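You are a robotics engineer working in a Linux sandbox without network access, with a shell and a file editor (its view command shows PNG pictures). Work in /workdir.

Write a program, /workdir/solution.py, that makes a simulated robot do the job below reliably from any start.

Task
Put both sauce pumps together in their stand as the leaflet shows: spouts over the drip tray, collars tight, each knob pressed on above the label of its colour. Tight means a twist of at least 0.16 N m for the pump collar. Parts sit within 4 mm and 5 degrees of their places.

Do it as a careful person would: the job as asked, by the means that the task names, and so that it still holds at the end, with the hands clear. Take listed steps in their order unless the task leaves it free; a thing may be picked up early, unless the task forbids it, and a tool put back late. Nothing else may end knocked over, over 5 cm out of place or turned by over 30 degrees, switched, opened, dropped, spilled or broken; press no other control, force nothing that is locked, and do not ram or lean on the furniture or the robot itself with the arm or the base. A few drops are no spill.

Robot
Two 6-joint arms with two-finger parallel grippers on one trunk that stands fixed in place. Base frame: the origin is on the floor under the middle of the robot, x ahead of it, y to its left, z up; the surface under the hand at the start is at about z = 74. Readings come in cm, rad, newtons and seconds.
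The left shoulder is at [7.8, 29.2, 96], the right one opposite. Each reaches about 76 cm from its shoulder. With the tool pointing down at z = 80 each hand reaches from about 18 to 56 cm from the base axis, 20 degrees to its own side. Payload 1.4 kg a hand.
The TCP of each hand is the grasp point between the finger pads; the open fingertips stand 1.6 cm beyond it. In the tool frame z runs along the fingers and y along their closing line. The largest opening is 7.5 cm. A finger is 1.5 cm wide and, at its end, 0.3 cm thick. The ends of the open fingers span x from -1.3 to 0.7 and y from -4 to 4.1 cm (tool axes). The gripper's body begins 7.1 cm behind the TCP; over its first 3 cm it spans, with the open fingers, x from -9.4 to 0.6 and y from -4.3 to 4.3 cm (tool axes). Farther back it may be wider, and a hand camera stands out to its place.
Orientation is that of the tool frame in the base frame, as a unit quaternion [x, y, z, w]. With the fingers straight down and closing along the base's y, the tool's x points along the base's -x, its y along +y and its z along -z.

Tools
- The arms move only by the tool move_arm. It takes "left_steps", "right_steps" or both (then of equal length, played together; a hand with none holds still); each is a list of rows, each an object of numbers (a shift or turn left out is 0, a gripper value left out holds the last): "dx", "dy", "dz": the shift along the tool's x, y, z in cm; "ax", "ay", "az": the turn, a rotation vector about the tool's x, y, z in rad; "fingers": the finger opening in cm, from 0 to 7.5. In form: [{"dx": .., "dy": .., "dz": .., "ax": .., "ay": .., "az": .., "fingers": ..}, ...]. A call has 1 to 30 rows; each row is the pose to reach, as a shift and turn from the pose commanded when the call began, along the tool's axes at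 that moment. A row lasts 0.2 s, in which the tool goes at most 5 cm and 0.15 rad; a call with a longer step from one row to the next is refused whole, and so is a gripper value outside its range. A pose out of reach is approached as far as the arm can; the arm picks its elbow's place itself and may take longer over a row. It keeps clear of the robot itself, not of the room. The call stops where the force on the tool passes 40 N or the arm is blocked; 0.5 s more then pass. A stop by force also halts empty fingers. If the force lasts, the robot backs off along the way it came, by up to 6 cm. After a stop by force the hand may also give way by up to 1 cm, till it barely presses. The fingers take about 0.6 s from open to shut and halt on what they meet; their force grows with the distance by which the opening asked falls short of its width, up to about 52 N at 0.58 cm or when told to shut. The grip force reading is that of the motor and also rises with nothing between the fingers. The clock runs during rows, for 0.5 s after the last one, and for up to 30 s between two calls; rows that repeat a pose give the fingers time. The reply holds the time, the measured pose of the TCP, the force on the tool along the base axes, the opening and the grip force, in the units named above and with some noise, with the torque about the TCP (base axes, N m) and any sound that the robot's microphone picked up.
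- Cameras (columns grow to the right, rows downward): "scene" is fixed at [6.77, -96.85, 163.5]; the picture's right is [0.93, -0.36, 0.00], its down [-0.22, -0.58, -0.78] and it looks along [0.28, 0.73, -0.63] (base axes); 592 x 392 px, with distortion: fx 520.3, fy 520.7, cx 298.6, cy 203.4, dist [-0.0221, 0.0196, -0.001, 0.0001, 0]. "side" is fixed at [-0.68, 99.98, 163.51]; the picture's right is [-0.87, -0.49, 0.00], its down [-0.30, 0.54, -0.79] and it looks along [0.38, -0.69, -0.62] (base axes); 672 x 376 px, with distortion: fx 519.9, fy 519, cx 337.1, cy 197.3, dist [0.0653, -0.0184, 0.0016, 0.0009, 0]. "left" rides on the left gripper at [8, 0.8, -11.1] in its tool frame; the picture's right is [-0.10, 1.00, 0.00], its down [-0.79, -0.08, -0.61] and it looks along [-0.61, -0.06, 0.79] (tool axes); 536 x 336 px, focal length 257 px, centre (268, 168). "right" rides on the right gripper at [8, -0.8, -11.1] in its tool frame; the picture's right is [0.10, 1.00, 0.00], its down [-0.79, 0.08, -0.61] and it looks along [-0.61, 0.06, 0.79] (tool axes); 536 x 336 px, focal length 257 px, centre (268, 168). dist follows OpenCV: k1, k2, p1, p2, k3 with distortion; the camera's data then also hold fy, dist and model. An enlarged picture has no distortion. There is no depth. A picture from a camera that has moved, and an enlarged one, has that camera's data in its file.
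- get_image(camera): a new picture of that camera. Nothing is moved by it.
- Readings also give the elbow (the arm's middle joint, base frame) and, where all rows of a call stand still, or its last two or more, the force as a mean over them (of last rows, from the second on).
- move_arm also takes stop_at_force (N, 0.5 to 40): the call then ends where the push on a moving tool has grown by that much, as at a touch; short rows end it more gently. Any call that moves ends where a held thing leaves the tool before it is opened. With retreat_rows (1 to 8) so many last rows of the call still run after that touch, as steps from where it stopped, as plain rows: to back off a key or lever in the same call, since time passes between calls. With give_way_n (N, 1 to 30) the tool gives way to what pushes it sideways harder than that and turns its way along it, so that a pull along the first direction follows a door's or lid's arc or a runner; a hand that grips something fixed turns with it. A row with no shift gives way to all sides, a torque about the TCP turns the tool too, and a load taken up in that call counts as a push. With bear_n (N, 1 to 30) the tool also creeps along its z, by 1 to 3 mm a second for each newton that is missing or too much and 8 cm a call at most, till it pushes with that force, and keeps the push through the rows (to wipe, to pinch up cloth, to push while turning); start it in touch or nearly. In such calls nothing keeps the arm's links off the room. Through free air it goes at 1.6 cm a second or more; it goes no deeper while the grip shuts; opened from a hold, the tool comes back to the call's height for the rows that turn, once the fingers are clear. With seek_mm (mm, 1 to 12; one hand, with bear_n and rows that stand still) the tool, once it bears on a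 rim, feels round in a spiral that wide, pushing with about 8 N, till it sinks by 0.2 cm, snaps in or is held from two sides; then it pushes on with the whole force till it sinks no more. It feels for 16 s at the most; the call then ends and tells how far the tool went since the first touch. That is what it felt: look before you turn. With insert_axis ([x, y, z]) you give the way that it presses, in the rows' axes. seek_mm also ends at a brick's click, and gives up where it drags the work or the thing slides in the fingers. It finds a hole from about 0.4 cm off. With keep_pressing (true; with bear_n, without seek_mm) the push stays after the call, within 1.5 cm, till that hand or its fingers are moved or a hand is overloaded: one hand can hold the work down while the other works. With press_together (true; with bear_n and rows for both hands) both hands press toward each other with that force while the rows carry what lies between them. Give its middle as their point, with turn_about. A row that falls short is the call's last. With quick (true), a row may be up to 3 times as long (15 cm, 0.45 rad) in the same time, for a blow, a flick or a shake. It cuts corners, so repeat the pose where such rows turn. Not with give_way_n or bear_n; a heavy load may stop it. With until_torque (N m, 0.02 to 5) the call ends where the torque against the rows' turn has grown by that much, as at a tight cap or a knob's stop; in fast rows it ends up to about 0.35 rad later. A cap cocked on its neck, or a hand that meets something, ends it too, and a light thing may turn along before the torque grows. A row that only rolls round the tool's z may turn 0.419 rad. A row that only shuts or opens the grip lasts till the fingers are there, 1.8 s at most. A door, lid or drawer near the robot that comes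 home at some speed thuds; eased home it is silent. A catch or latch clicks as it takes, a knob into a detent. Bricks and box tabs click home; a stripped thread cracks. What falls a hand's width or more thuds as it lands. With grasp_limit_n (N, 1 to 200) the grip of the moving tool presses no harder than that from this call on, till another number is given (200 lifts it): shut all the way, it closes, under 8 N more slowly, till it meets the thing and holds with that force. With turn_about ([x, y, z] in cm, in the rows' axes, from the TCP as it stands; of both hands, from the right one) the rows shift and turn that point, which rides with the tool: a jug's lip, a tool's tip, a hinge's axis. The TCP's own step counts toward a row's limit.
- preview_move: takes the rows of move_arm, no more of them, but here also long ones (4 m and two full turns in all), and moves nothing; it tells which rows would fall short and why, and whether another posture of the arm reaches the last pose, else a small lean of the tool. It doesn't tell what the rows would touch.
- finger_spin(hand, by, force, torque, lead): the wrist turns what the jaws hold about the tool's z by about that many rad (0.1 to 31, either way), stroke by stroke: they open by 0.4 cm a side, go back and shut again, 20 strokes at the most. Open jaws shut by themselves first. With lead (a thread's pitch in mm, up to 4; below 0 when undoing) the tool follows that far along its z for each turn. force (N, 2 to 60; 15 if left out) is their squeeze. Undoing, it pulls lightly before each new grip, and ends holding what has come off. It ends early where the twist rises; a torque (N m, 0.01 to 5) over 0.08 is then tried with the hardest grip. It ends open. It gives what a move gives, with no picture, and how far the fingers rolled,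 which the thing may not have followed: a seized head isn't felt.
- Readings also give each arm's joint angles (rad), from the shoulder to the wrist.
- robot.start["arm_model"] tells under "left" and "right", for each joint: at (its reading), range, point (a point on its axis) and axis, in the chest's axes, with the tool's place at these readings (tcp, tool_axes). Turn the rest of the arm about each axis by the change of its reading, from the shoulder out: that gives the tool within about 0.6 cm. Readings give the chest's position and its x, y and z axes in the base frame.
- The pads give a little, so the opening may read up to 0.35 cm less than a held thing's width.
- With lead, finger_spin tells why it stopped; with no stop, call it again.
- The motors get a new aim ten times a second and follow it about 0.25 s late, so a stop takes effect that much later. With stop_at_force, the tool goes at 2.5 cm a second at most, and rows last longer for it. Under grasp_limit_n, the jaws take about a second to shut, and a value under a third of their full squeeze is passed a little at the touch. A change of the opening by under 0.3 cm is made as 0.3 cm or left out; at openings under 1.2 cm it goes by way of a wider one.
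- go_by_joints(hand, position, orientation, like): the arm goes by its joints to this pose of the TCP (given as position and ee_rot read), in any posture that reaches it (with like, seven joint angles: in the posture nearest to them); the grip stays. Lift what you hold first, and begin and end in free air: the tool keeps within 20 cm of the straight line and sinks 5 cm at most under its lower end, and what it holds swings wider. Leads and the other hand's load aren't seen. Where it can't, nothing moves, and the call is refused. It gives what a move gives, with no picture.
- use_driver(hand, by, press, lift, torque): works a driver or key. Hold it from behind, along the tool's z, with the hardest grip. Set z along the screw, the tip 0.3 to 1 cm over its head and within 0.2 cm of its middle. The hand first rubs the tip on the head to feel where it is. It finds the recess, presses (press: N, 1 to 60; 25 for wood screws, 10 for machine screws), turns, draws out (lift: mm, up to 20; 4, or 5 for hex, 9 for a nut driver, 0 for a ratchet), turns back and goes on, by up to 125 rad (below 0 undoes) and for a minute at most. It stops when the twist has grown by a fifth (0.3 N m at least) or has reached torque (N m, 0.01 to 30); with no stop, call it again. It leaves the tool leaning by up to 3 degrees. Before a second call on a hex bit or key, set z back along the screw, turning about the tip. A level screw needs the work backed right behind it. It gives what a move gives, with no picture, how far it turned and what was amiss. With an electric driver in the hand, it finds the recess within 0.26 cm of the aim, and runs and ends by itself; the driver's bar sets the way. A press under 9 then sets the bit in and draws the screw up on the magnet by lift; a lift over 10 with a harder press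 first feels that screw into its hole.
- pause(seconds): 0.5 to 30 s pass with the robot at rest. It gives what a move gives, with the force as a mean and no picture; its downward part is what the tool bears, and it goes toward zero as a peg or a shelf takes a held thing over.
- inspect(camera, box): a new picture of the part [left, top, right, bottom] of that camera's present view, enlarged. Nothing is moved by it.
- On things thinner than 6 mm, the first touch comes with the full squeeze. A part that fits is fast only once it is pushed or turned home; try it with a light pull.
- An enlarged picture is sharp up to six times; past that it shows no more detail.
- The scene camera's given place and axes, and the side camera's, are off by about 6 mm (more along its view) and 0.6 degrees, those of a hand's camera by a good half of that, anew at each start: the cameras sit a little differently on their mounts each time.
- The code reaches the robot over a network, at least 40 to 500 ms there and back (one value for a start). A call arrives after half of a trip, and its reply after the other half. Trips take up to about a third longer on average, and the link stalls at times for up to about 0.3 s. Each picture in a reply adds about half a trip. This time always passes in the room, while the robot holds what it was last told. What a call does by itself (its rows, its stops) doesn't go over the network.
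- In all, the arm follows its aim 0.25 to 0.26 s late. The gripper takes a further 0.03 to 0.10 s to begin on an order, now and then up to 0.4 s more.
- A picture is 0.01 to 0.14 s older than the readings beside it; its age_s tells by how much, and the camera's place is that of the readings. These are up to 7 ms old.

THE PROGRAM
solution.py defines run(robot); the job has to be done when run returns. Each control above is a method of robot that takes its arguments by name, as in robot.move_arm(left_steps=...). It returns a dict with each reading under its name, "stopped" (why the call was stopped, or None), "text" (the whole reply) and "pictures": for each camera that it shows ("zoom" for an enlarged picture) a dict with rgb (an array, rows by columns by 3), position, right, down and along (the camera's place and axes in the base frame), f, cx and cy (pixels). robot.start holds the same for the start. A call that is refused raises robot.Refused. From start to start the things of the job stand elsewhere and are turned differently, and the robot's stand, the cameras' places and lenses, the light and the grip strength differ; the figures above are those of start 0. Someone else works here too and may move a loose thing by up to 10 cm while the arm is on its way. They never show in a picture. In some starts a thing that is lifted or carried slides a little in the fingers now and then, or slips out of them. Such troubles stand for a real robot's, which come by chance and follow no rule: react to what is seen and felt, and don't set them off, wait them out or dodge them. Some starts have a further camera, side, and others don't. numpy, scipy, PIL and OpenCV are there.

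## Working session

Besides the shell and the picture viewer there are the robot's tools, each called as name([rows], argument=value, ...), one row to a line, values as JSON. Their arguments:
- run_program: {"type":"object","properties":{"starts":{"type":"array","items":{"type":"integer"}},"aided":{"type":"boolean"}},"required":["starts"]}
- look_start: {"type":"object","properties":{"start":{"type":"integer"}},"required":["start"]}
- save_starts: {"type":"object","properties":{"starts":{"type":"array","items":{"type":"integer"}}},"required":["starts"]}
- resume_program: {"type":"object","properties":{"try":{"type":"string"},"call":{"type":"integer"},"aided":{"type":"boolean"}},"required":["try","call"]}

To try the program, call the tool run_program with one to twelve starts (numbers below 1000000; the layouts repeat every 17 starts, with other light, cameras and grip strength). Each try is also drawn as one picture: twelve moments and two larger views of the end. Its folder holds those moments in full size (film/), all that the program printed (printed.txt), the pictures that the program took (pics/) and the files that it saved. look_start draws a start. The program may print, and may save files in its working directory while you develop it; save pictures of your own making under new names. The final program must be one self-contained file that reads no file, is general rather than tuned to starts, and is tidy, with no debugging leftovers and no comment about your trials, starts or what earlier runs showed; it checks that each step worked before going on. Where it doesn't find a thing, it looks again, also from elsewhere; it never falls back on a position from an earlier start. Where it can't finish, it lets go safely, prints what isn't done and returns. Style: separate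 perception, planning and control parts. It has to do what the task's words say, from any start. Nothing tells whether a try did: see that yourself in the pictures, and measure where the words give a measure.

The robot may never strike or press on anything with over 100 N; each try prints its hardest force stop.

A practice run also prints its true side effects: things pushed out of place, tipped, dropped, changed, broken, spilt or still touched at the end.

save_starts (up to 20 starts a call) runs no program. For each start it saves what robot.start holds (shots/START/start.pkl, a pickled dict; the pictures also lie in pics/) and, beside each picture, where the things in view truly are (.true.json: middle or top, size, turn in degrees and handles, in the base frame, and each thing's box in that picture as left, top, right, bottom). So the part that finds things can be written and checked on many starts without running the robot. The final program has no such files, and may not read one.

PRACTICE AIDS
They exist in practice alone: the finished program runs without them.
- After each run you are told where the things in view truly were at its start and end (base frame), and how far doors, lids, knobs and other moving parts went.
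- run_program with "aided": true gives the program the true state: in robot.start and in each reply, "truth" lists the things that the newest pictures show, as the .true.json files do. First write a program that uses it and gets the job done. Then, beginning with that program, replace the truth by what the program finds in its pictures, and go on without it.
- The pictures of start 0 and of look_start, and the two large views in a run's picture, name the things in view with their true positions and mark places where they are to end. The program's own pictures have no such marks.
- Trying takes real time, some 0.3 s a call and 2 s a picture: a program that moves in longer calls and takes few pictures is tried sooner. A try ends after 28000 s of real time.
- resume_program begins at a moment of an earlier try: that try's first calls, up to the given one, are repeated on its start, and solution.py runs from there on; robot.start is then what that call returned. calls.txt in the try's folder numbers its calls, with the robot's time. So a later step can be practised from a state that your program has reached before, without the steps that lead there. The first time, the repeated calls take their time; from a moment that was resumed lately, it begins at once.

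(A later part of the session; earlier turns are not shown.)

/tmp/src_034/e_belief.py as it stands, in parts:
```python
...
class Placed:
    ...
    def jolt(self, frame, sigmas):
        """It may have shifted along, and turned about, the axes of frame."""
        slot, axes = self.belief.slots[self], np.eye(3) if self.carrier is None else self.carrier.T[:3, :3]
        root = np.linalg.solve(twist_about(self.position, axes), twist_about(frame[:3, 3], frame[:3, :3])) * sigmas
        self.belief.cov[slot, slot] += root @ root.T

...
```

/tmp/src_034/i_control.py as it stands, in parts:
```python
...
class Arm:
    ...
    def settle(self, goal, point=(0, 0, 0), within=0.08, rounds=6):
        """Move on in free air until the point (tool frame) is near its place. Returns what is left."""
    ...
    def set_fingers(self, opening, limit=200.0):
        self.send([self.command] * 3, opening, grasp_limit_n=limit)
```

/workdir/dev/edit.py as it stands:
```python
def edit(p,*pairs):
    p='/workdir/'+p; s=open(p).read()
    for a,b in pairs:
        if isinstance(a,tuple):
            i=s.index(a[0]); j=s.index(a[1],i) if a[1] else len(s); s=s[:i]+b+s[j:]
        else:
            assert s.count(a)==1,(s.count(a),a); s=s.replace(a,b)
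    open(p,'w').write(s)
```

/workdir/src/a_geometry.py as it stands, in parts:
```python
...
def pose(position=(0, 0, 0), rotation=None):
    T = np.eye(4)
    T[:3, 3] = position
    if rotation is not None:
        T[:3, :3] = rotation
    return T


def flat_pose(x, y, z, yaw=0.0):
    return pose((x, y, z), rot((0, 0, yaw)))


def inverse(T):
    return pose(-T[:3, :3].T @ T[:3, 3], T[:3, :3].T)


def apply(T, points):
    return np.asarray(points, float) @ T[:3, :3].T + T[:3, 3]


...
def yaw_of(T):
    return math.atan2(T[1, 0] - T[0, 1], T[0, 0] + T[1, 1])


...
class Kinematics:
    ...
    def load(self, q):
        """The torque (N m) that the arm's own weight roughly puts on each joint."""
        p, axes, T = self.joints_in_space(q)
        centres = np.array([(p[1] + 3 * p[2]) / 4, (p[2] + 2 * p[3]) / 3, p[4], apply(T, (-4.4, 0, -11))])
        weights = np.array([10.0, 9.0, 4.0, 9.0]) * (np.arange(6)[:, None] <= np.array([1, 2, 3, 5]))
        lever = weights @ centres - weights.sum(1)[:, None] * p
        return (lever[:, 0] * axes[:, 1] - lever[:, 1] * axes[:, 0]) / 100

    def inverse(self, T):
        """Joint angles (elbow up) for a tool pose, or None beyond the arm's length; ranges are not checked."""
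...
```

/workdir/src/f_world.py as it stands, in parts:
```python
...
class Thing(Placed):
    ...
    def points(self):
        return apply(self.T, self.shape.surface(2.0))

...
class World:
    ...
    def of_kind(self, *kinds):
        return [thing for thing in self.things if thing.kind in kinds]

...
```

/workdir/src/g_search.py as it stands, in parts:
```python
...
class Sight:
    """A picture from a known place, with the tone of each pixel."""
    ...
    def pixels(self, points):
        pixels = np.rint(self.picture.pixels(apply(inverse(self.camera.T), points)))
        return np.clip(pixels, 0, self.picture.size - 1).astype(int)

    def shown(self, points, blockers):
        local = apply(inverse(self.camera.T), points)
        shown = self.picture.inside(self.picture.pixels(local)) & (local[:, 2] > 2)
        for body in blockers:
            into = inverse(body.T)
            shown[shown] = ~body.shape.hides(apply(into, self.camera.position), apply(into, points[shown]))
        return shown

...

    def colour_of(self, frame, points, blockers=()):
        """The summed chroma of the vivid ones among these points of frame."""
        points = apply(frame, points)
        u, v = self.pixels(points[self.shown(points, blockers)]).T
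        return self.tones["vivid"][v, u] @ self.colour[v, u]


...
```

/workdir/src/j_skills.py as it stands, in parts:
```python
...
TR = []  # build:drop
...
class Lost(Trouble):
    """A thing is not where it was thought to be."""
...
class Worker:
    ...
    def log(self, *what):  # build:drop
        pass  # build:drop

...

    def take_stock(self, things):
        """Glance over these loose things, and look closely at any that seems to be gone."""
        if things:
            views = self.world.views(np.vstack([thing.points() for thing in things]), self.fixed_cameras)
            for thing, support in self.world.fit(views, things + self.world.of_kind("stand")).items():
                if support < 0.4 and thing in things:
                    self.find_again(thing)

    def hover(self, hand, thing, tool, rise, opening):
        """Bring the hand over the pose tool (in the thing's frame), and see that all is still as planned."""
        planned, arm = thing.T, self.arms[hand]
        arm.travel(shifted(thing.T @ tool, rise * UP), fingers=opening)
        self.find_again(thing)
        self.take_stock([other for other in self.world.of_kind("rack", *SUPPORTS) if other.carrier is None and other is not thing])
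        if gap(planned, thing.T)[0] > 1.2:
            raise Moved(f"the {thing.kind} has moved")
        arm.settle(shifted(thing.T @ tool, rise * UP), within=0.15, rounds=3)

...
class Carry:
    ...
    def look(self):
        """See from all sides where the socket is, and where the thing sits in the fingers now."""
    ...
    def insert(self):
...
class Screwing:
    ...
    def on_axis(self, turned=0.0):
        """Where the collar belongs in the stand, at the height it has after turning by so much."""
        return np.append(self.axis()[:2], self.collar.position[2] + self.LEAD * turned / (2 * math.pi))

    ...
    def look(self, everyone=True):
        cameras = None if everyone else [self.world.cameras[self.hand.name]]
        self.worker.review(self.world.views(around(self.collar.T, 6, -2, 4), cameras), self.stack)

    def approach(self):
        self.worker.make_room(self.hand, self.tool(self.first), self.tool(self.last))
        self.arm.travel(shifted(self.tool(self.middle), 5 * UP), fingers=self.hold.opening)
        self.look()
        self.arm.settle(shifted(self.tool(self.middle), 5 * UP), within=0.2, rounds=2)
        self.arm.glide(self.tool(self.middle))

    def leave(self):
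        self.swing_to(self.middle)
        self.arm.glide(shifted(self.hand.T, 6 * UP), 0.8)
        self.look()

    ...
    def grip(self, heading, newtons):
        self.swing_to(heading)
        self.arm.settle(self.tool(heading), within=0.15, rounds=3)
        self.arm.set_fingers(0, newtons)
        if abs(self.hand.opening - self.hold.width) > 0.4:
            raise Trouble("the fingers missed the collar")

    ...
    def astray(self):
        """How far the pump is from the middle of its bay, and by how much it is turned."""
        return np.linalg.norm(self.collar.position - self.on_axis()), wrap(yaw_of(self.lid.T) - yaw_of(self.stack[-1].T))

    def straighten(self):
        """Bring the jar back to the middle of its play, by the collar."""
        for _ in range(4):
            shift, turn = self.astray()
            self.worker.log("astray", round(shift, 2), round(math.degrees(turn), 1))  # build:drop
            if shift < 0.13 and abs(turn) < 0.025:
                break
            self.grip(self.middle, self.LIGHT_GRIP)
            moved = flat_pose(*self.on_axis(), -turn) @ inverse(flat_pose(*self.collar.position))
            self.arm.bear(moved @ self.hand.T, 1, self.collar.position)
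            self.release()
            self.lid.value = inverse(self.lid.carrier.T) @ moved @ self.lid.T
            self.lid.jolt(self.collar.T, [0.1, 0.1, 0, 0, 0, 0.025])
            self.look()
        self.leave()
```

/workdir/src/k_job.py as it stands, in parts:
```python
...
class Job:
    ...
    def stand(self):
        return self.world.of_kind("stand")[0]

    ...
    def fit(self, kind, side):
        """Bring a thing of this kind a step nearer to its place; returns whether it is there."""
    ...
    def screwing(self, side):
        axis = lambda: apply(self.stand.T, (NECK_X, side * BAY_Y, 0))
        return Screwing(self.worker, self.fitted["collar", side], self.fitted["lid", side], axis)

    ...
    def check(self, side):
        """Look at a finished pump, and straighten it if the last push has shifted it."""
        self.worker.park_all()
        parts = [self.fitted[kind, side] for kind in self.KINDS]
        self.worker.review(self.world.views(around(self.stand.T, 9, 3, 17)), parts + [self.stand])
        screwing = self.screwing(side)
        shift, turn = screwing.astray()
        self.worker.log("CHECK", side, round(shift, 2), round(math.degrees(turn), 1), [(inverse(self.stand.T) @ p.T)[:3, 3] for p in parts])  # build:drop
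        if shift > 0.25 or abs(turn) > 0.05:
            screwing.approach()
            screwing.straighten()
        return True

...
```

run_program(starts=[56,40,61,64,32,33,52,54], aided=true)

```text
start 56: the program ran to its end; ended at 1645 s after 847 calls; force stops 0; side effects: none; picture: runs/036_start56/film.png
truly, at the start (base frame, cm): sauce jar middle [62.3, 16.5, 78.0], turned 85.0 degrees; pump lid middle [54.0, 33.1, 76.8], turned -32.0 degrees; pump barrel middle [32.1, 27.3, 79.0], turned 165.0 degrees; pump plunger middle [40.5, 31.2, 81.1], turned -90.0 degrees; sauce jar middle [54.1, -19.2, 78.0], turned -94.0 degrees; pump lid middle [62.1, -32.3, 76.8], turned -91.0 degrees; pump barrel middle [34.0, 33.0, 79.0], turned 175.0 degrees; pump plunger middle [40.5, 20.2, 81.1], turned -90.0 degrees; drip tray middle [40.7, -11.5, 74.9], turned -75.0 degrees; pump collar middle [44.5, -30.6, 75.4], turned 33.0 degrees; red pump knob middle [31.9, -31.1, 75.5], turned -86.0 degrees; pump collar middle [31.3, -16.5, 75.4], turned -6.0 degrees; yellow pump knob middle [33.1, 7.6, 75.5], turned 88.0 degrees; herb dip pot middle [49.5, 47.5, 75.1], turned -80.0 degrees; chilli dip pot middle [60.5, 47.5, 75.1], turned -105.0 degrees
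truly, at the end (base frame, cm): sauce jar middle [56.4, 6.9, 78.4], turned 89.0 degrees; pump lid middle [54.5, 7.0, 84.5], turned -90.0 degrees; pump barrel middle [57.8, -3.9, 80.6], turned 106.0 degrees; pump plunger middle [57.5, 7.0, 82.9], turned -111.0 degrees; sauce jar middle [56.5, -3.8, 78.4], turned -92.0 degrees; pump lid middle [54.7, -3.8, 84.5], turned -90.0 degrees; pump barrel middle [57.6, 7.0, 80.6], turned -164.0 degrees; pump plunger middle [57.8, -3.8, 82.9], turned -124.0 degrees; drip tray middle [47.6, 1.6, 75.3], turned -90.0 degrees; pump collar middle [57.7, -3.8, 84.8], turned 25.0 degrees; red pump knob middle [57.5, 7.0, 89.9], turned -107.0 degrees; pump collar middle [57.6, 7.0, 84.8], turned 33.0 degrees; yellow pump knob middle [57.8, -3.8, 89.9], turned 60.0 degrees; herb dip pot middle [49.5, 47.5, 75.1], turned -80.0 degrees; pizza box lid flap middle [46.5, 58.9, 74.1], turned to 0.0 degrees (shut 90.0, open 0.0); chilli dip pot middle [60.5, 47.5, 75.1], turned -105.0 degrees
truly, parts that move: pizza box lid flap turns from 90 (shut) to 0 (open) degrees: 0 at the start, 0 to 0 on the way, 0 at the end
DONE 847 923 68

start 40: the program ran to its end; ended at 2125 s after 988 calls; force stops 0; side effects: none; picture: runs/036_start40/film.png
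truly, at the start (base frame, cm): sauce jar middle [63.0, 6.9, 78.0], turned -59.0 degrees; pump lid middle [59.4, 22.0, 76.8], turned 89.0 degrees; pump barrel middle [46.9, -7.7, 79.0], turned 0.0 degrees; pump plunger middle [45.5, 16.2, 81.1], turned -90.0 degrees; sauce jar middle [62.1, -32.7, 78.0], turned -12.0 degrees; pump lid middle [79.6, -46.9, 76.8], turned 44.0 degrees; pump barrel middle [45.5, 31.2, 79.0], turned -56.0 degrees; pump plunger middle [45.5, 5.2, 81.1], turned -90.0 degrees; drip tray middle [38.8, -12.1, 74.9], turned -102.0 degrees; pump collar middle [49.0, -44.7, 75.4], turned -27.0 degrees; red pump knob middle [47.4, -34.3, 75.5], turned 99.0 degrees; pump collar middle [37.2, -36.2, 75.4], turned 68.0 degrees; yellow pump knob middle [48.1, -26.8, 75.5], turned 162.0 degrees; herb dip pot middle [54.5, 32.5, 75.1], turned -80.0 degrees
truly, at the end (base frame, cm): sauce jar middle [61.5, -8.2, 78.4], turned -92.0 degrees; pump lid middle [59.6, -8.2, 84.5], turned -90.0 degrees; pump barrel middle [62.6, -18.8, 80.6], turned -20.0 degrees; pump plunger middle [62.8, -8.2, 82.9], turned -125.0 degrees; sauce jar middle [61.5, -18.8, 78.4], turned 88.0 degrees; pump lid middle [59.5, -18.8, 84.5], turned -90.0 degrees; pump barrel middle [62.7, -8.2, 80.6], turned -129.0 degrees; pump plunger middle [62.6, -18.8, 82.9], turned -119.0 degrees; drip tray middle [52.5, -13.6, 75.3], turned -91.0 degrees; pump collar middle [62.6, -18.8, 84.8], turned 4.0 degrees; red pump knob middle [62.8, -8.2, 89.9], turned 124.0 degrees; pump collar middle [62.7, -8.2, 84.8], turned 145.0 degrees; yellow pump knob middle [62.6, -18.8, 89.9], turned 143.0 degrees; pizza box right lid wing middle [40.9, 54.7, 74.1], turned to 0.0 degrees (shut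 90.0, open 0.0); pizza box lid flap middle [51.5, 43.9, 74.1], turned to 0.0 degrees (shut 90.0, open 0.0); herb dip pot middle [54.5, 32.5, 75.1], turned -80.0 degrees
truly, parts that move: pizza box right lid wing turns from 90 (shut) to 0 (open) degrees: 0 at the start, 0 to 0 on the way, 0 at the end; pizza box lid flap turns from 90 (shut) to 0 (open) degrees: 0 at the start, 0 to 0 on the way, 0 at the end
DONE 988 1107 95

start 61: the program ran to its end; ended at 1924 s after 918 calls; force stops 0; side effects: none; picture: runs/036_start61/film.png
truly, at the start (base frame, cm): sauce jar middle [56.2, 23.2, 78.0], turned 171.0 degrees; pump lid middle [79.3, 39.1, 76.8], turned 80.0 degrees; pump barrel middle [38.5, 20.8, 79.0], turned 112.0 degrees; pump plunger middle [45.5, 36.2, 81.1], turned -90.0 degrees; sauce jar middle [63.3, -11.3, 78.0], turned -179.0 degrees; pump lid middle [69.4, -30.6, 76.8], turned 32.0 degrees; pump barrel middle [38.7, 48.9, 79.0], turned 119.0 degrees; pump plunger middle [45.5, 25.2, 81.1], turned -90.0 degrees; drip tray middle [41.4, 5.2, 74.9], turned -86.0 degrees; pump collar middle [48.6, -9.8, 75.4], turned 59.0 degrees; red pump knob middle [35.7, -9.1, 75.5], turned 157.0 degrees; pump collar middle [46.6, -18.8, 75.4], turned 103.0 degrees; yellow pump knob middle [36.9, -20.0, 75.5], turned -6.0 degrees; herb dip pot middle [54.5, 52.5, 75.1], turned -80.0 degrees
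truly, at the end (base frame, cm): sauce jar middle [61.4, 11.8, 78.4], turned 88.0 degrees; pump lid middle [59.5, 11.8, 84.5], turned -90.0 degrees; pump barrel middle [62.9, 1.1, 80.6], turned 71.0 degrees; pump plunger middle [62.7, 11.7, 82.9], turned -122.0 degrees; sauce jar middle [61.6, 1.2, 78.4], turned -92.0 degrees; pump lid middle [59.8, 1.1, 84.5], turned -90.0 degrees; pump barrel middle [62.6, 11.8, 80.6], turned 74.0 degrees; pump plunger middle [62.9, 1.0, 82.9], turned -112.0 degrees; drip tray middle [52.4, 6.5, 75.3], turned -90.0 degrees; pump collar middle [62.6, 11.8, 84.8], turned 79.0 degrees; red pump knob middle [62.7, 11.7, 89.9], turned -173.0 degrees; pump collar middle [62.9, 1.1, 84.8], turned 114.0 degrees; yellow pump knob middle [62.9, 1.0, 89.9], turned 26.0 degrees; herb dip pot middle [54.5, 52.5, 75.1], turned -80.0 degrees
truly, parts that move: pizza box lid flap turns from 90 (shut) to 0 (open) degrees: 0 at the start, 0 to 0 on the way, 0 at the end; pizza box right lid wing turns from 90 (shut) to 0 (open) degrees: 0 at the start, 0 to 0 on the way, 0 at the end
DONE 918 1050 77

start 64: the program ran to its end; ended at 2012 s after 1069 calls; force stops 0; side effects: none; picture: runs/036_start64/film.png
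truly, at the start (base frame, cm): sauce jar middle [50.5, 28.2, 78.0], turned 3.0 degrees; pump lid middle [67.2, 34.3, 76.8], turned 19.0 degrees; pump barrel middle [36.6, 41.3, 79.0], turned 23.0 degrees; pump plunger middle [40.5, 36.2, 81.1], turned -90.0 degrees; sauce jar middle [58.3, -11.9, 78.0], turned -177.0 degrees; pump lid middle [57.7, -27.6, 76.8], turned -87.0 degrees; pump barrel middle [32.2, 20.9, 79.0], turned -38.0 degrees; pump plunger middle [40.5, 25.2, 81.1], turned -90.0 degrees; drip tray middle [37.2, 2.7, 74.9], turned 77.0 degrees; pump collar middle [35.9, -16.6, 75.4], turned 124.0 degrees; red pump knob middle [44.5, -20.6, 75.5], turned 88.0 degrees; pump collar middle [65.9, -2.1, 75.4], turned 90.0 degrees; yellow pump knob middle [31.1, -28.4, 75.5], turned 116.0 degrees; herb dip pot middle [49.5, 52.5, 75.1], turned -80.0 degrees
truly, at the end (base frame, cm): sauce jar middle [56.4, 11.7, 78.4], turned -90.0 degrees; pump lid middle [54.5, 11.9, 84.5], turned -90.0 degrees; pump barrel middle [57.5, 11.9, 80.6], turned -22.0 degrees; pump plunger middle [57.6, 11.8, 82.9], turned -122.0 degrees; sauce jar middle [56.5, 1.2, 78.4], turned -92.0 degrees; pump lid middle [54.6, 1.1, 84.5], turned -90.0 degrees; pump barrel middle [57.7, 1.2, 80.6], turned -80.0 degrees; pump plunger middle [57.7, 1.2, 82.9], turned -105.0 degrees; drip tray middle [47.6, 6.4, 75.3], turned 90.0 degrees; pump collar middle [57.7, 1.1, 84.8], turned 165.0 degrees; red pump knob middle [57.6, 11.8, 89.9], turned 118.0 degrees; pump collar middle [57.5, 11.9, 84.8], turned 142.0 degrees; yellow pump knob middle [57.7, 1.2, 89.9], turned 77.0 degrees; herb dip pot middle [49.5, 52.5, 75.1], turned -80.0 degrees; pizza box lid flap middle [46.5,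 63.9, 74.1], turned to 0.0 degrees (shut 90.0, open 0.0); chilli dip pot middle [60.5, 52.5, 75.1], turned -105.0 degrees
truly, parts that move: pizza box lid flap turns from 90 (shut) to 0 (open) degrees: 0 at the start, 0 to 0 on the way, 0 at the end; pizza box right lid wing turns from 90 (shut) to 0 (open) degrees: 0 at the start, 0 to 0 on the way, 0 at the end
520 TROUBLE the collar is not where it was
900 TROUBLE the knob is not where it was
932 TROUBLE the knob is not where it was
964 TROUBLE the knob is not where it was
DONE 1069 1127 108

start 32: the program ran to its end; ended at 1836 s after 1011 calls; force stops 0; side effects: none; picture: runs/036_start32/film.png
truly, at the start (base frame, cm): sauce jar middle [37.1, 22.9, 78.0], turned 90.0 degrees; pump lid middle [67.4, 34.5, 76.8], turned -168.0 degrees; pump barrel middle [57.6, 29.8, 79.0], turned -15.0 degrees; pump plunger middle [45.5, 36.2, 81.1], turned -90.0 degrees; sauce jar middle [65.5, -10.5, 78.0], turned -64.0 degrees; pump lid middle [68.3, -27.9, 76.8], turned 44.0 degrees; pump barrel middle [54.9, 22.7, 79.0], turned -7.0 degrees; pump plunger middle [45.5, 25.2, 81.1], turned -90.0 degrees; drip tray middle [40.3, -1.5, 74.9], turned -121.0 degrees; pump collar middle [47.3, -17.5, 75.4], turned 50.0 degrees; red pump knob middle [37.8, -25.1, 75.5], turned -157.0 degrees; pump collar middle [50.0, -28.9, 75.4], turned 101.0 degrees; yellow pump knob middle [38.2, -34.1, 75.5], turned 18.0 degrees; herb dip pot middle [54.5, 52.5, 75.1], turned -80.0 degrees; pizza box right lid wing middle [40.9, 74.7, 74.1], turned to 0.0 degrees (shut 90.0, open 0.0); pizza box lid flap middle [51.5, 63.9, 74.1], turned to 0.0 degrees (shut 90.0, open 0.0)
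truly, at the end (base frame, cm): sauce jar middle [61.4, 11.8, 78.4], turned 89.0 degrees; pump lid middle [59.4, 11.9, 84.5], turned -90.0 degrees; pump barrel middle [62.5, 11.9, 80.6], turned -35.0 degrees; pump plunger middle [62.5, 11.8, 82.9], turned -125.0 degrees; sauce jar middle [61.3, 1.1, 78.4], turned -90.0 degrees; pump lid middle [59.4, 0.9, 84.5], turned -90.0 degrees; pump barrel middle [62.4, 0.9, 80.6], turned -55.0 degrees; pump plunger middle [62.5, 0.9, 82.9], turned -102.0 degrees; drip tray middle [52.7, 6.4, 75.3], turned -90.0 degrees; pump collar middle [62.5, 11.9, 84.8], turned 81.0 degrees; red pump knob middle [62.5, 11.8, 89.9], turned -117.0 degrees; pump collar middle [62.5, 0.9, 84.8], turned 122.0 degrees; yellow pump knob middle [62.5, 0.9, 89.9], turned 121.0 degrees; herb dip pot middle [54.5, 52.5, 75.1], turned -80.0 degrees
truly, parts that move: pizza box right lid wing turns from 90 (shut) to 0 (open) degrees: 0 at the start, 0 to 0 on the way, 0 at the end; pizza box lid flap turns from 90 (shut) to 0 (open) degrees: 0 at the start, 0 to 0 on the way, 0 at the end
DONE 1011 1082 85

start 33: the program ran to its end; ended at 1796 s after 847 calls; force stops 0; side effects: none; picture: runs/036_start33/film.png
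truly, at the start (base frame, cm): sauce jar middle [52.1, 19.0, 78.0], turned 62.0 degrees; pump lid middle [60.7, 34.3, 76.8], turned -110.0 degrees; pump barrel middle [31.5, 34.0, 79.0], turned -109.0 degrees; pump plunger middle [40.5, 31.2, 81.1], turned -90.0 degrees; sauce jar middle [62.8, -13.8, 78.0], turned -85.0 degrees; pump lid middle [67.7, -29.5, 76.8], turned 31.0 degrees; pump barrel middle [30.6, 19.2, 79.0], turned 113.0 degrees; pump plunger middle [40.5, 20.2, 81.1], turned -90.0 degrees; drip tray middle [36.0, 5.5, 74.9], turned -68.0 degrees; pump collar middle [33.7, -18.2, 75.4], turned -45.0 degrees; red pump knob middle [52.6, -23.8, 75.5], turned -118.0 degrees; pump collar middle [42.4, -32.4, 75.4], turned -44.0 degrees; yellow pump knob middle [33.6, -31.6, 75.5], turned 16.0 degrees; herb dip pot middle [49.5, 47.5, 75.1], turned -80.0 degrees
truly, at the end (base frame, cm): sauce jar middle [56.3, 7.0, 78.4], turned 90.0 degrees; pump lid middle [54.2, 6.9, 84.5], turned -90.0 degrees; pump barrel middle [57.2, 7.0, 80.6], turned 162.0 degrees; pump plunger middle [57.2, 6.9, 82.9], turned -111.0 degrees; sauce jar middle [56.5, -3.8, 78.4], turned -92.0 degrees; pump lid middle [54.5, -3.8, 84.5], turned -90.0 degrees; pump barrel middle [57.6, -3.9, 80.6], turned 68.0 degrees; pump plunger middle [57.6, -3.9, 82.9], turned -119.0 degrees; drip tray middle [47.5, 1.5, 75.3], turned -90.0 degrees; pump collar middle [57.3, 6.9, 84.8], turned -5.0 degrees; red pump knob middle [57.2, 6.9, 89.9], turned -88.0 degrees; pump collar middle [57.6, -3.8, 84.8], turned -15.0 degrees; yellow pump knob middle [57.6, -3.9, 89.9], turned 95.0 degrees; herb dip pot middle [49.5, 47.5, 75.1], turned -80.0 degrees; pizza box lid flap middle [46.5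, 58.9, 74.1], turned to 0.0 degrees (shut 90.0, open 0.0); chilli dip pot middle [60.5, 47.5, 75.1], turned -105.0 degrees
truly, parts that move: pizza box lid flap turns from 90 (shut) to 0 (open) degrees: 0 at the start, 0 to 0 on the way, 0 at the end
45 TROUBLE the lid is not where it was
DONE 847 986 79

start 52: the program ran to its end; ended at 1841 s after 950 calls; force stops 0; side effects: none; picture: runs/036_start52/film.png
truly, at the start (base frame, cm): sauce jar middle [56.3, 25.2, 78.0], turned -85.0 degrees; pump lid middle [62.9, 39.1, 76.8], turned -109.0 degrees; pump barrel middle [47.3, 39.7, 79.0], turned 33.0 degrees; pump plunger middle [40.5, 36.2, 81.1], turned -90.0 degrees; sauce jar middle [60.5, -11.0, 78.0], turned 83.0 degrees; pump lid middle [56.7, -29.0, 76.8], turned 41.0 degrees; pump barrel middle [46.7, 2.1, 79.4], turned -30.0 degrees; pump plunger middle [40.5, 25.2, 81.1], turned -90.0 degrees; drip tray middle [37.7, 2.4, 74.9], turned -89.0 degrees; pump collar middle [30.5, 13.0, 75.4], turned 169.0 degrees; red pump knob middle [48.8, -16.0, 75.5], turned 156.0 degrees; pump collar middle [35.7, -21.5, 75.4], turned -90.0 degrees; yellow pump knob middle [42.3, -11.4, 75.5], turned -21.0 degrees; herb dip pot middle [49.5, 52.5, 75.1], turned -80.0 degrees
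truly, at the end (base frame, cm): sauce jar middle [56.5, 11.9, 78.4], turned -91.0 degrees; pump lid middle [54.6, 11.9, 84.5], turned -89.0 degrees; pump barrel middle [57.7, 12.0, 80.6], turned 68.0 degrees; pump plunger middle [57.7, 12.0, 82.9], turned -119.0 degrees; sauce jar middle [56.4, 1.2, 78.4], turned 89.0 degrees; pump lid middle [54.4, 1.1, 84.5], turned -90.0 degrees; pump barrel middle [57.5, 1.1, 80.6], turned -53.0 degrees; pump plunger middle [57.4, 1.1, 82.9], turned -114.0 degrees; drip tray middle [47.5, 6.6, 75.3], turned -90.0 degrees; pump collar middle [57.7, 11.9, 84.8], turned -128.0 degrees; red pump knob middle [57.7, 12.0, 89.9], turned -172.0 degrees; pump collar middle [57.5, 1.1, 84.8], turned -139.0 degrees; yellow pump knob middle [57.4, 1.1, 89.9], turned 1.0 degrees; herb dip pot middle [49.5, 52.5, 75.1], turned -80.0 degrees; pizza box lid flap middle [46.5, 63.9, 74.1], turned to 0.0 degrees (shut 90.0, open 0.0); chilli dip pot middle [60.5, 52.5, 75.1], turned -105.0 degrees
truly, parts that move: pizza box lid flap turns from 90 (shut) to 0 (open) degrees: 0 at the start, 0 to 0 on the way, 0 at the end
DONE 950 1034 84

start 54: the program ran to its end; ended at 1583 s after 893 calls; force stops 0; side effects: none; picture: runs/036_start54/film.png
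truly, at the start (base frame, cm): sauce jar middle [52.1, 19.7, 78.0], turned 19.0 degrees; pump lid middle [63.0, 34.9, 76.8], turned -79.0 degrees; pump barrel middle [26.5, 27.2, 79.0], turned 37.0 degrees; pump plunger middle [35.5, 31.2, 81.1], turned -90.0 degrees; sauce jar middle [57.4, -17.5, 78.0], turned -67.0 degrees; pump lid middle [51.8, -32.5, 76.8], turned -110.0 degrees; pump barrel middle [53.2, -0.9, 79.4], turned 124.0 degrees; pump plunger middle [35.5, 20.2, 81.1], turned -90.0 degrees; drip tray middle [35.6, -13.3, 74.9], turned 103.0 degrees; pump collar middle [44.9, -19.6, 75.4], turned -168.0 degrees; red pump knob middle [38.8, -28.4, 75.5], turned 175.0 degrees; pump collar middle [25.1, -16.3, 75.4], turned 123.0 degrees; yellow pump knob middle [29.0, -34.7, 75.5], turned -84.0 degrees; herb dip pot middle [44.5, 47.5, 75.1], turned -80.0 degrees
truly, at the end (base frame, cm): sauce jar middle [51.4, 6.8, 78.4], turned -91.0 degrees; pump lid middle [49.5, 7.0, 84.5], turned -90.0 degrees; pump barrel middle [52.5, 7.0, 80.6], turned -31.0 degrees; pump plunger middle [52.6, 7.0, 82.9], turned -128.0 degrees; sauce jar middle [51.5, -3.8, 78.4], turned -92.0 degrees; pump lid middle [49.7, -3.9, 84.5], turned -90.0 degrees; pump barrel middle [52.7, -3.8, 80.6], turned 127.0 degrees; pump plunger middle [52.8, -3.8, 82.9], turned -124.0 degrees; drip tray middle [42.6, 1.7, 75.3], turned 90.0 degrees; pump collar middle [52.7, -3.8, 84.8], turned -156.0 degrees; red pump knob middle [52.6, 7.0, 89.9], turned -104.0 degrees; pump collar middle [52.5, 7.0, 84.8], turned 173.0 degrees; yellow pump knob middle [52.8, -3.8, 89.9], turned -112.0 degrees; herb dip pot middle [44.5, 47.5, 75.1], turned -80.0 degrees; pizza box lid flap middle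 [41.5, 58.9, 74.1], turned to 0.0 degrees (shut 90.0, open 0.0); chilli dip pot middle [55.5, 47.5, 75.1], turned -105.0 degrees
truly, parts that move: pizza box lid flap turns from 90 (shut) to 0 (open) degrees: 0 at the start, 0 to 0 on the way, 0 at the end
DONE 893 934 77
```

```bash
cd /workdir; for d in runs/036_start*; do echo "== $d"; grep -hE "CHECK|astray" $d/log.txt | cut -c1-58 | tr '\n' ';'; echo; grep -hE "SHORT|STOP|OFF TRUTH|HEARD (thud|crack)" $d/log.txt | cut -c1-130 | head -8; done
```

```text
== runs/036_start32
[626]    astray 0.1 -5.2;[637]    astray 0.22 -0.4;[646]    astray 0.25 -0.2;[654]    astray 0.25 -0.2;[853]    astray 0.13 -5.3;[862]    astray 0.12 0.6;[958] CHECK 1 0.24 -0.1 [array([-0.05,  5.32,  0.4 ]), arr;[962] CHECK -1 0.39 -1.6 [array([-0.09, -5.36,  0.4 ]), ar;[969]    astray 0.4 -1.6;[979]    astray 0.36 0.6;[988]    astray 0.39 0.0;[996]    astray 0.41 0.4;
[918] OFF TRUTH knob [-0.34  0.15  0.02] tilt 0 0
== runs/036_start33
[552]    astray 0.18 -4.8;[562]    astray 0.17 -0.4;[570]    astray 0.21 -0.8;[578]    astray 0.31 -0.0;[714]    astray 0.16 -4.7;[723]    astray 0.1 0.1;[803] CHECK 1 0.32 -0.0 [array([-0.11,  5.48,  0.42]), arr;[809]    astray 0.3 -0.1;[816]    astray 0.17 0.1;[824]    astray 0.22 0.3;[832]    astray 0.42 0.0;[847] CHECK -1 0.09 -0.1 [array([-0.13, -5.1 ,  0.46]), ar;
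== runs/036_start40
[725]    astray 0.11 -5.2;[735]    astray 0.08 -0.0;[874]    astray 0.12 -5.2;[884]    astray 0.07 0.3;[984] CHECK 1 0.02 0.2 [array([-0.11,  5.46,  0.43]), arra;[988] CHECK -1 0.1 0.3 [array([-0.02, -5.32,  0.4 ]), arra;
== runs/036_start52
[637]    astray 0.1 -5.1;[648]    astray 0.12 1.3;[795]    astray 0.14 -4.9;[805]    astray 0.19 0.3;[814]    astray 0.2 0.6;[822]    astray 0.23 0.5;[946] CHECK 1 0.13 1.3 [array([-0.17,  5.47,  0.42]), arra;[950] CHECK -1 0.2 0.4 [array([-0.13, -5.32,  0.4 ]), arra;
== runs/036_start54
[587]    astray 0.21 -4.2;[596]    astray 0.07 -0.1;[727]    astray 0.12 -5.1;[738]    astray 0.06 0.4;[842] CHECK 1 0.36 -2.0 [array([-0.15,  4.77,  0.45]), arr;[849]    astray 0.36 -2.1;[857]    astray 0.15 -0.5;[866]    astray 0.16 0.1;[874]    astray 0.13 0.4;[893] CHECK -1 0.07 0.7 [array([ 0.  , -5.34,  0.43]), arr;
== runs/036_start56
[555]    astray 0.14 -5.1;[564]    astray 0.26 -0.7;[573]    astray 0.27 0.1;[581]    astray 0.21 -0.1;[735]    astray 0.14 -5.1;[745]    astray 0.06 0.3;[843] CHECK 1 0.22 0.1 [array([-0.1 ,  5.33,  0.42]), arra;[847] CHECK -1 0.05 0.2 [array([-0.03, -5.34,  0.43]), arr;
== runs/036_start61
[603]    astray 0.06 -5.1;[613]    astray 0.17 -0.1;[622]    astray 0.11 -0.4;[800]    astray 0.11 -5.1;[811]    astray 0.16 0.1;[819]    astray 0.14 -0.3;[826]    astray 0.1 -0.1;[915] CHECK 1 0.09 -0.3 [array([0.09, 5.45, 0.38]), array(;[918] CHECK -1 0.24 -0.4 [array([ 0.1 , -5.36,  0.41]), ar;
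== runs/036_start64
[682]    astray 0.15 -5.2;[692]    astray 0.29 1.3;[701]    astray 0.32 -0.8;[710]    astray 0.26 0.4;[874]    astray 0.13 -5.0;[885]    astray 0.12 0.2;[1065] CHECK 1 0.19 -0.1 [array([-0.15,  5.25,  0.46]), ar;[1069] CHECK -1 0.09 0.3 [array([ 0.01, -5.33,  0.41]), ar;
[900] OFF TRUTH knob [0.35 0.03 0.02] tilt 0 0
[932] OFF TRUTH knob [0.49 0.02 0.01] tilt 0 0
```

```bash
cd /workdir; awk -F'[][]' '($2>=505 && $2<=545) || ($2>=872 && $2<=935)' runs/036_start64/log.txt | cut -c1-140 | grep -vE "in hand|down|     truth" | head -90
```

```text
[514]      v170 scrilesi s0.88 u2.3  coll86/92/85
[514]    released [ 0.12  0.18 -0.01] [-0.01 -0.04 20.71]
[514] MOVE collar [35. -4. 74.] 21 tilt 0 cost 2.6 left p 46 h -49 -21 to [58. 11. 84.] -31 t580
[520]      v171 scrilesi s0.91 u1.8  stan99/100/96 tray92/98/79 lid84 knob97/92 coll93/88/88/89
[520]      v172 scrilesi s0.08 u0.8 REJ coll2/7/17/3
[520]      v173 scrilesi s0.08 u0.5 REJ coll2/9/14/4
[520]      v174 scrilesi s0.08 u2.0 REJ coll1/8/14/4
[520] TROUBLE the collar is not where it was
[525]      v175 sc s0.84 u1.2  stan96 jar56 tray79 lid85 knob96
[529]      v176 scrilesi s0.26 u1.5 REJ coll14/27/33/31
[529]      v177 scrilesi s0.37 u2.9  coll20/46/58/30
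[529]      v178 scrilesi s0.34 u1.2  coll27/56/34/27
[529]    no    collar [58.7 10.9 82.9] tilt 1 1.00 0.37 0.37
[533]      v179 scrilesi s0.23 u1.3 REJ coll55/13/17/9
[533]      v180 scrilesi s0.24 u1.3 REJ coll58/13/15/9
[533]      v181 scrilesi s0.76 u3.1  coll78/83/70/74
[533]    no    collar [ 36.2 -16.8  76.4] tilt 179 0.99 0.76 0.00
[537]      v182 scrilesi s0.22 u1.0 REJ coll61/12/6/9
[537]      v183 scrilesi s0.27 u1.4 REJ coll69/14/12/13
[537]      v184 scrilesi s0.92 u2.9  coll95/94/92/85
[537]    no    collar [ 36.2 -16.8  74. ] tilt 0 0.98 0.92 0.00
[541]      v185 scrilesi s0.55 u3.1  coll81/38/66/35
[541]      v186 scrilesi s0.73 u1.4  coll79/72/64/76
[541]      v187 scrilesi s0.72 u0.7  coll79/69/66/74
[541]    FOUND collar [ 41.9 -10.1  76.4] tilt 180 0.95 0.73 0.73
[545]      v188 scrilesi s0.92 u1.9  coll94/94/93/86
[545]    FOUND collar [ 41.9 -10.1  74. ] tilt 0 0.92 0.92 0.92
[874]      v256 scrilesi s0.86 u1.6  coll76/86/77 lid81/84/87/83 jar91/93/84/84 stan96/95/94/78
[874]    astray 0.13 -5.0
[885]      v257 scrilesi s0.85 u1.6  coll78/91/74 lid79/79/91/91 jar79/81/90/68 stan98/95/92/78
[885]    astray 0.12 0.2
[890]      v258 scrilesi s0.85 u1.8  coll80/85/86/68 lid81/81/92/93 jar83/88/59 stan98/92/85
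[890] SAVED collar-1
[890] MOVE knob [ 45. -21.  74.] 0 tilt 0 cost 3.2 left p 50 h -50 -21 to [58. 12. 89.] -31 t996
[896]      v259 scrilesi s0.75 u0.3  lid99 knob23
[896]      v260 scrilesi s0.89 u1.4  knob91/91/88/86
[898]      v261 scsi s0.83 u0.4  knob13 rack94/61 stan93/79
[900]      v262 scsi s0.92 u0.9  knob92
[900]      v263 scsi s0.15 u0.1 REJ knob15
[900]      v264 scsi s0.37 u1.0  knob37
[900]      v265 scsi s0.00 u0.0 REJ 
[900] OFF TRUTH knob [0.35 0.03 0.02] tilt 0 0
[900] TROUBLE the knob is not where it was
[905]      v266 sc s0.93 u0.6  knob93
[909]      v267 scrilesi s0.22 u2.0 REJ knob60/7/14/7
[909]      v268 scrilesi s0.25 u1.3 REJ knob67/6/18/9
[909]      v269 scrilesi s0.84 u3.4  knob94/38/93/89
[909]    no    knob [ 44.7 -20.9  74. ] tilt 1 0.95 0.84 0.00
[912]      v270 sclesi s0.92 u1.0  knob92/91
[912]    FOUND knob [ 31.3 -28.6  74. ] tilt 0 0.91 0.92 0.92
[916]      v271 scrilesi s0.18 u1.1 REJ knob35/9/15/13
[916]      v272 scrilesi s0.17 u0.7 REJ knob35/9/17/10
[916]      v273 scrilesi s0.33 u3.3  knob42/25/23/40
[916]    no    knob [ 44.3 -22.1  74.9] tilt 50 0.86 0.33 0.00
[919]      v274 sclesi s0.33 u2.0  knob44/23
[919]      v275 sclesi s0.35 u1.6  knob46/25
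[919]      v276 sclesi s0.32 u1.4  knob39/27
[919]    no    knob [ 30.4 -30.5  75. ] tilt 64 0.79 0.33 0.33
[923]      v277 scrilesi s0.14 u1.3 REJ knob31/7/10/7
[923]      v278 scrilesi s0.50 u5.3  knob60/26/54/61
[923]      v279 scrilesi s0.56 u2.4  knob62/50/51/61
[923]    no    knob [ 44.7 -20.8  78.2] tilt 179 0.74 0.56 0.56
[923]      v280 sclesi s0.91 u0.5  knob92/90
[923] MOVE knob [ 45. -21.  74.] 0 tilt 0 cost 3.2 left p 50 h -50 -21 to [58. 12. 89.] -31 t1018
[928]      v281 scrilesi s0.77 u0.6  lid96 plun100 knob11
[928]      v282 scrilesi s0.89 u0.6  knob94/91/88/81
[930]      v283 scsi s0.84 u0.4  rack95/62 knob26 stan93/80
[932]      v284 scsi s0.91 u0.7  knob91
[932]      v285 scsi s0.10 u0.1 REJ knob10
[932]      v286 scsi s0.34 u1.5  knob34
[932]      v287 scsi s0.00 u0.0 REJ 
[932] OFF TRUTH knob [0.49 0.02 0.01] tilt 0 0
[932] TROUBLE the knob is not where it was
```

```bash
cd /workdir; python3 - <<'E'
import sys; sys.path.insert(0,'dev')
from edit import edit
edit('src/g_search.py',
('''    def colour_of(self, frame''','''    def shows_table_at(self, points):
        u, v = self.pixels(points[self.shown(points, [])]).T
        return self.tones is not None and self.tones["table"][v, u].sum() > 0.7 * len(points)

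    def colour_of(self, frame'''))
edit('src/j_skills.py',
(('    def take_stock(self','    def hover(self'),'''    def take_stock(self, things):
        """Glance over these loose things; one is gone if the bare table shows where it stood."""
        views = self.world.views(np.vstack([thing.points() for thing in things]), self.fixed_cameras) if things else {}
        support = self.world.fit(views, things + self.world.of_kind("stand"))
        for thing in things:
            if support.get(thing, 1) < 0.5 and any(Sight(self.world, *view).shows_table_at(thing.points()) for view in views.items()):
                raise Lost(thing)

'''),
(('    def straighten(self):',None),'''    def is_straight(self):
        shift, turn = self.astray()
        self.worker.log("astray", round(shift, 2), round(math.degrees(turn), 1), self.collar.position - self.on_axis())  # build:drop
        return shift < 0.15 and abs(turn) < 0.03

    def straighten(self):
        """Bring the pump back to the middle of its play, by the collar."""
        for _ in range(4):
            if self.is_straight():
                break
            self.grip(self.middle, self.LIGHT_GRIP)
            self.look()
            before, at = self.hand.T, self.collar.position
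            goal = flat_pose(*self.on_axis(), -self.astray()[1]) @ pose(-at) @ before
            self.arm.settle(goal, apply(inverse(before), at), 0.07, 4)
            self.worker.log("centred", TR)  # build:drop
            moved = self.hand.T @ inverse(before)
            self.arm.set_fingers(self.hold.opening)
            self.lid.value = inverse(self.lid.carrier.T) @ flat_pose(*apply(moved, at)[:2], at[2], yaw_of(moved)) @ pose(-at) @ self.lid.T
            self.lid.jolt(self.collar.T, [0.1, 0.1, 0, 0, 0, 0.025])
            self.look()
        self.leave()
'''))
edit('src/k_job.py',
(('        shift, turn = screwing.astray()','            screwing.approach()'),'''        self.worker.log("CHECK", side, np.array(screwing.astray()), [(inverse(self.stand.T) @ p.T)[:3, 3] for p in parts])  # build:drop
        if not screwing.is_straight():
'''))
E
python3 - <<'E'
import json,glob,numpy as np,cv2,pickle
im=np.full((900,1400,3),255,np.uint8); px=lambda x,y:(int(700-10*y),int(560-12*x*10/12))
col={'jar':(0,0,0),'lid':(200,0,0),'barrel':(0,150,0),'plunger':(150,150,0),'tray':(0,150,255),'collar':(150,0,150),'knob':(0,0,255)}
import re
rows=[]
for s in range(17):
    T={}
    for f in glob.glob(f'/workdir/shots/{s}/pics/*.true.json'):
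        d=json.load(open(f))
        for x in d if isinstance(d,list) else d['things']:
            c=x.get('centre') or x.get('middle')
            if c: T[x['name'],round(c[0]),round(c[1])]=c
    pl=sorted([c for (n,_,_),c in T.items() if 'plunger' in n],key=lambda c:c[1])
    if len(pl)<2: print(s,'no plungers'); continue
    st=np.array([pl[0][0]+16,pl[0][1]-18.7]); print(s,st.round(1),end='; ')
    for (n,_,_),c in T.items():
        k=n.split()[-1]
        if k in col and ('pump' in n or 'sauce' in n or 'drip' in n):
            p=px(c[0]-st[0],c[1]-st[1]); cv2.circle(im,p,6,col[k],-1); cv2.putText(im,str(s),(p[0]+6,p[1]),0,.4,col[k])
cv2.rectangle(im,px(6.15,10.4),px(-12.3,-10.4),(0,0,0)); cv2.rectangle(im,px(-13.6,38),px(-18.4,16),(0,0,0))
for k in range(-60,70,10): cv2.putText(im,str(k),px(-32,k),0,.4,(0,0,0))
for k in range(-30,40,10): cv2.putText(im,str(k),px(k,68),0,.4,(0,0,0))
for i,k in enumerate(col): cv2.putText(im,k,(100+100*i,260),0,.6,col[k])
cv2.imwrite('/tmp/m.png',im[230:])
E
```

```text
0 [56.5  1.5]; 1 [56.5  6.5]; 2 [51.5  6.5]; 3 [51.5  1.5]; 4 [61.5  1.5]; 5 [56.5  1.5]; 6 [ 61.5 -13.5]; 7 [61.5  1.5]; 8 [56.5  1.5]; 9 [56.5  1.5]; 10 [61.5  6.5]; 11 [61.5 -8.5]; 12 [61.5 -3.5]; 13 [56.5  6.5]; 14 [61.5 -8.5]; 15 [61.5  6.5]; 16 [56.5  1.5]; 
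```

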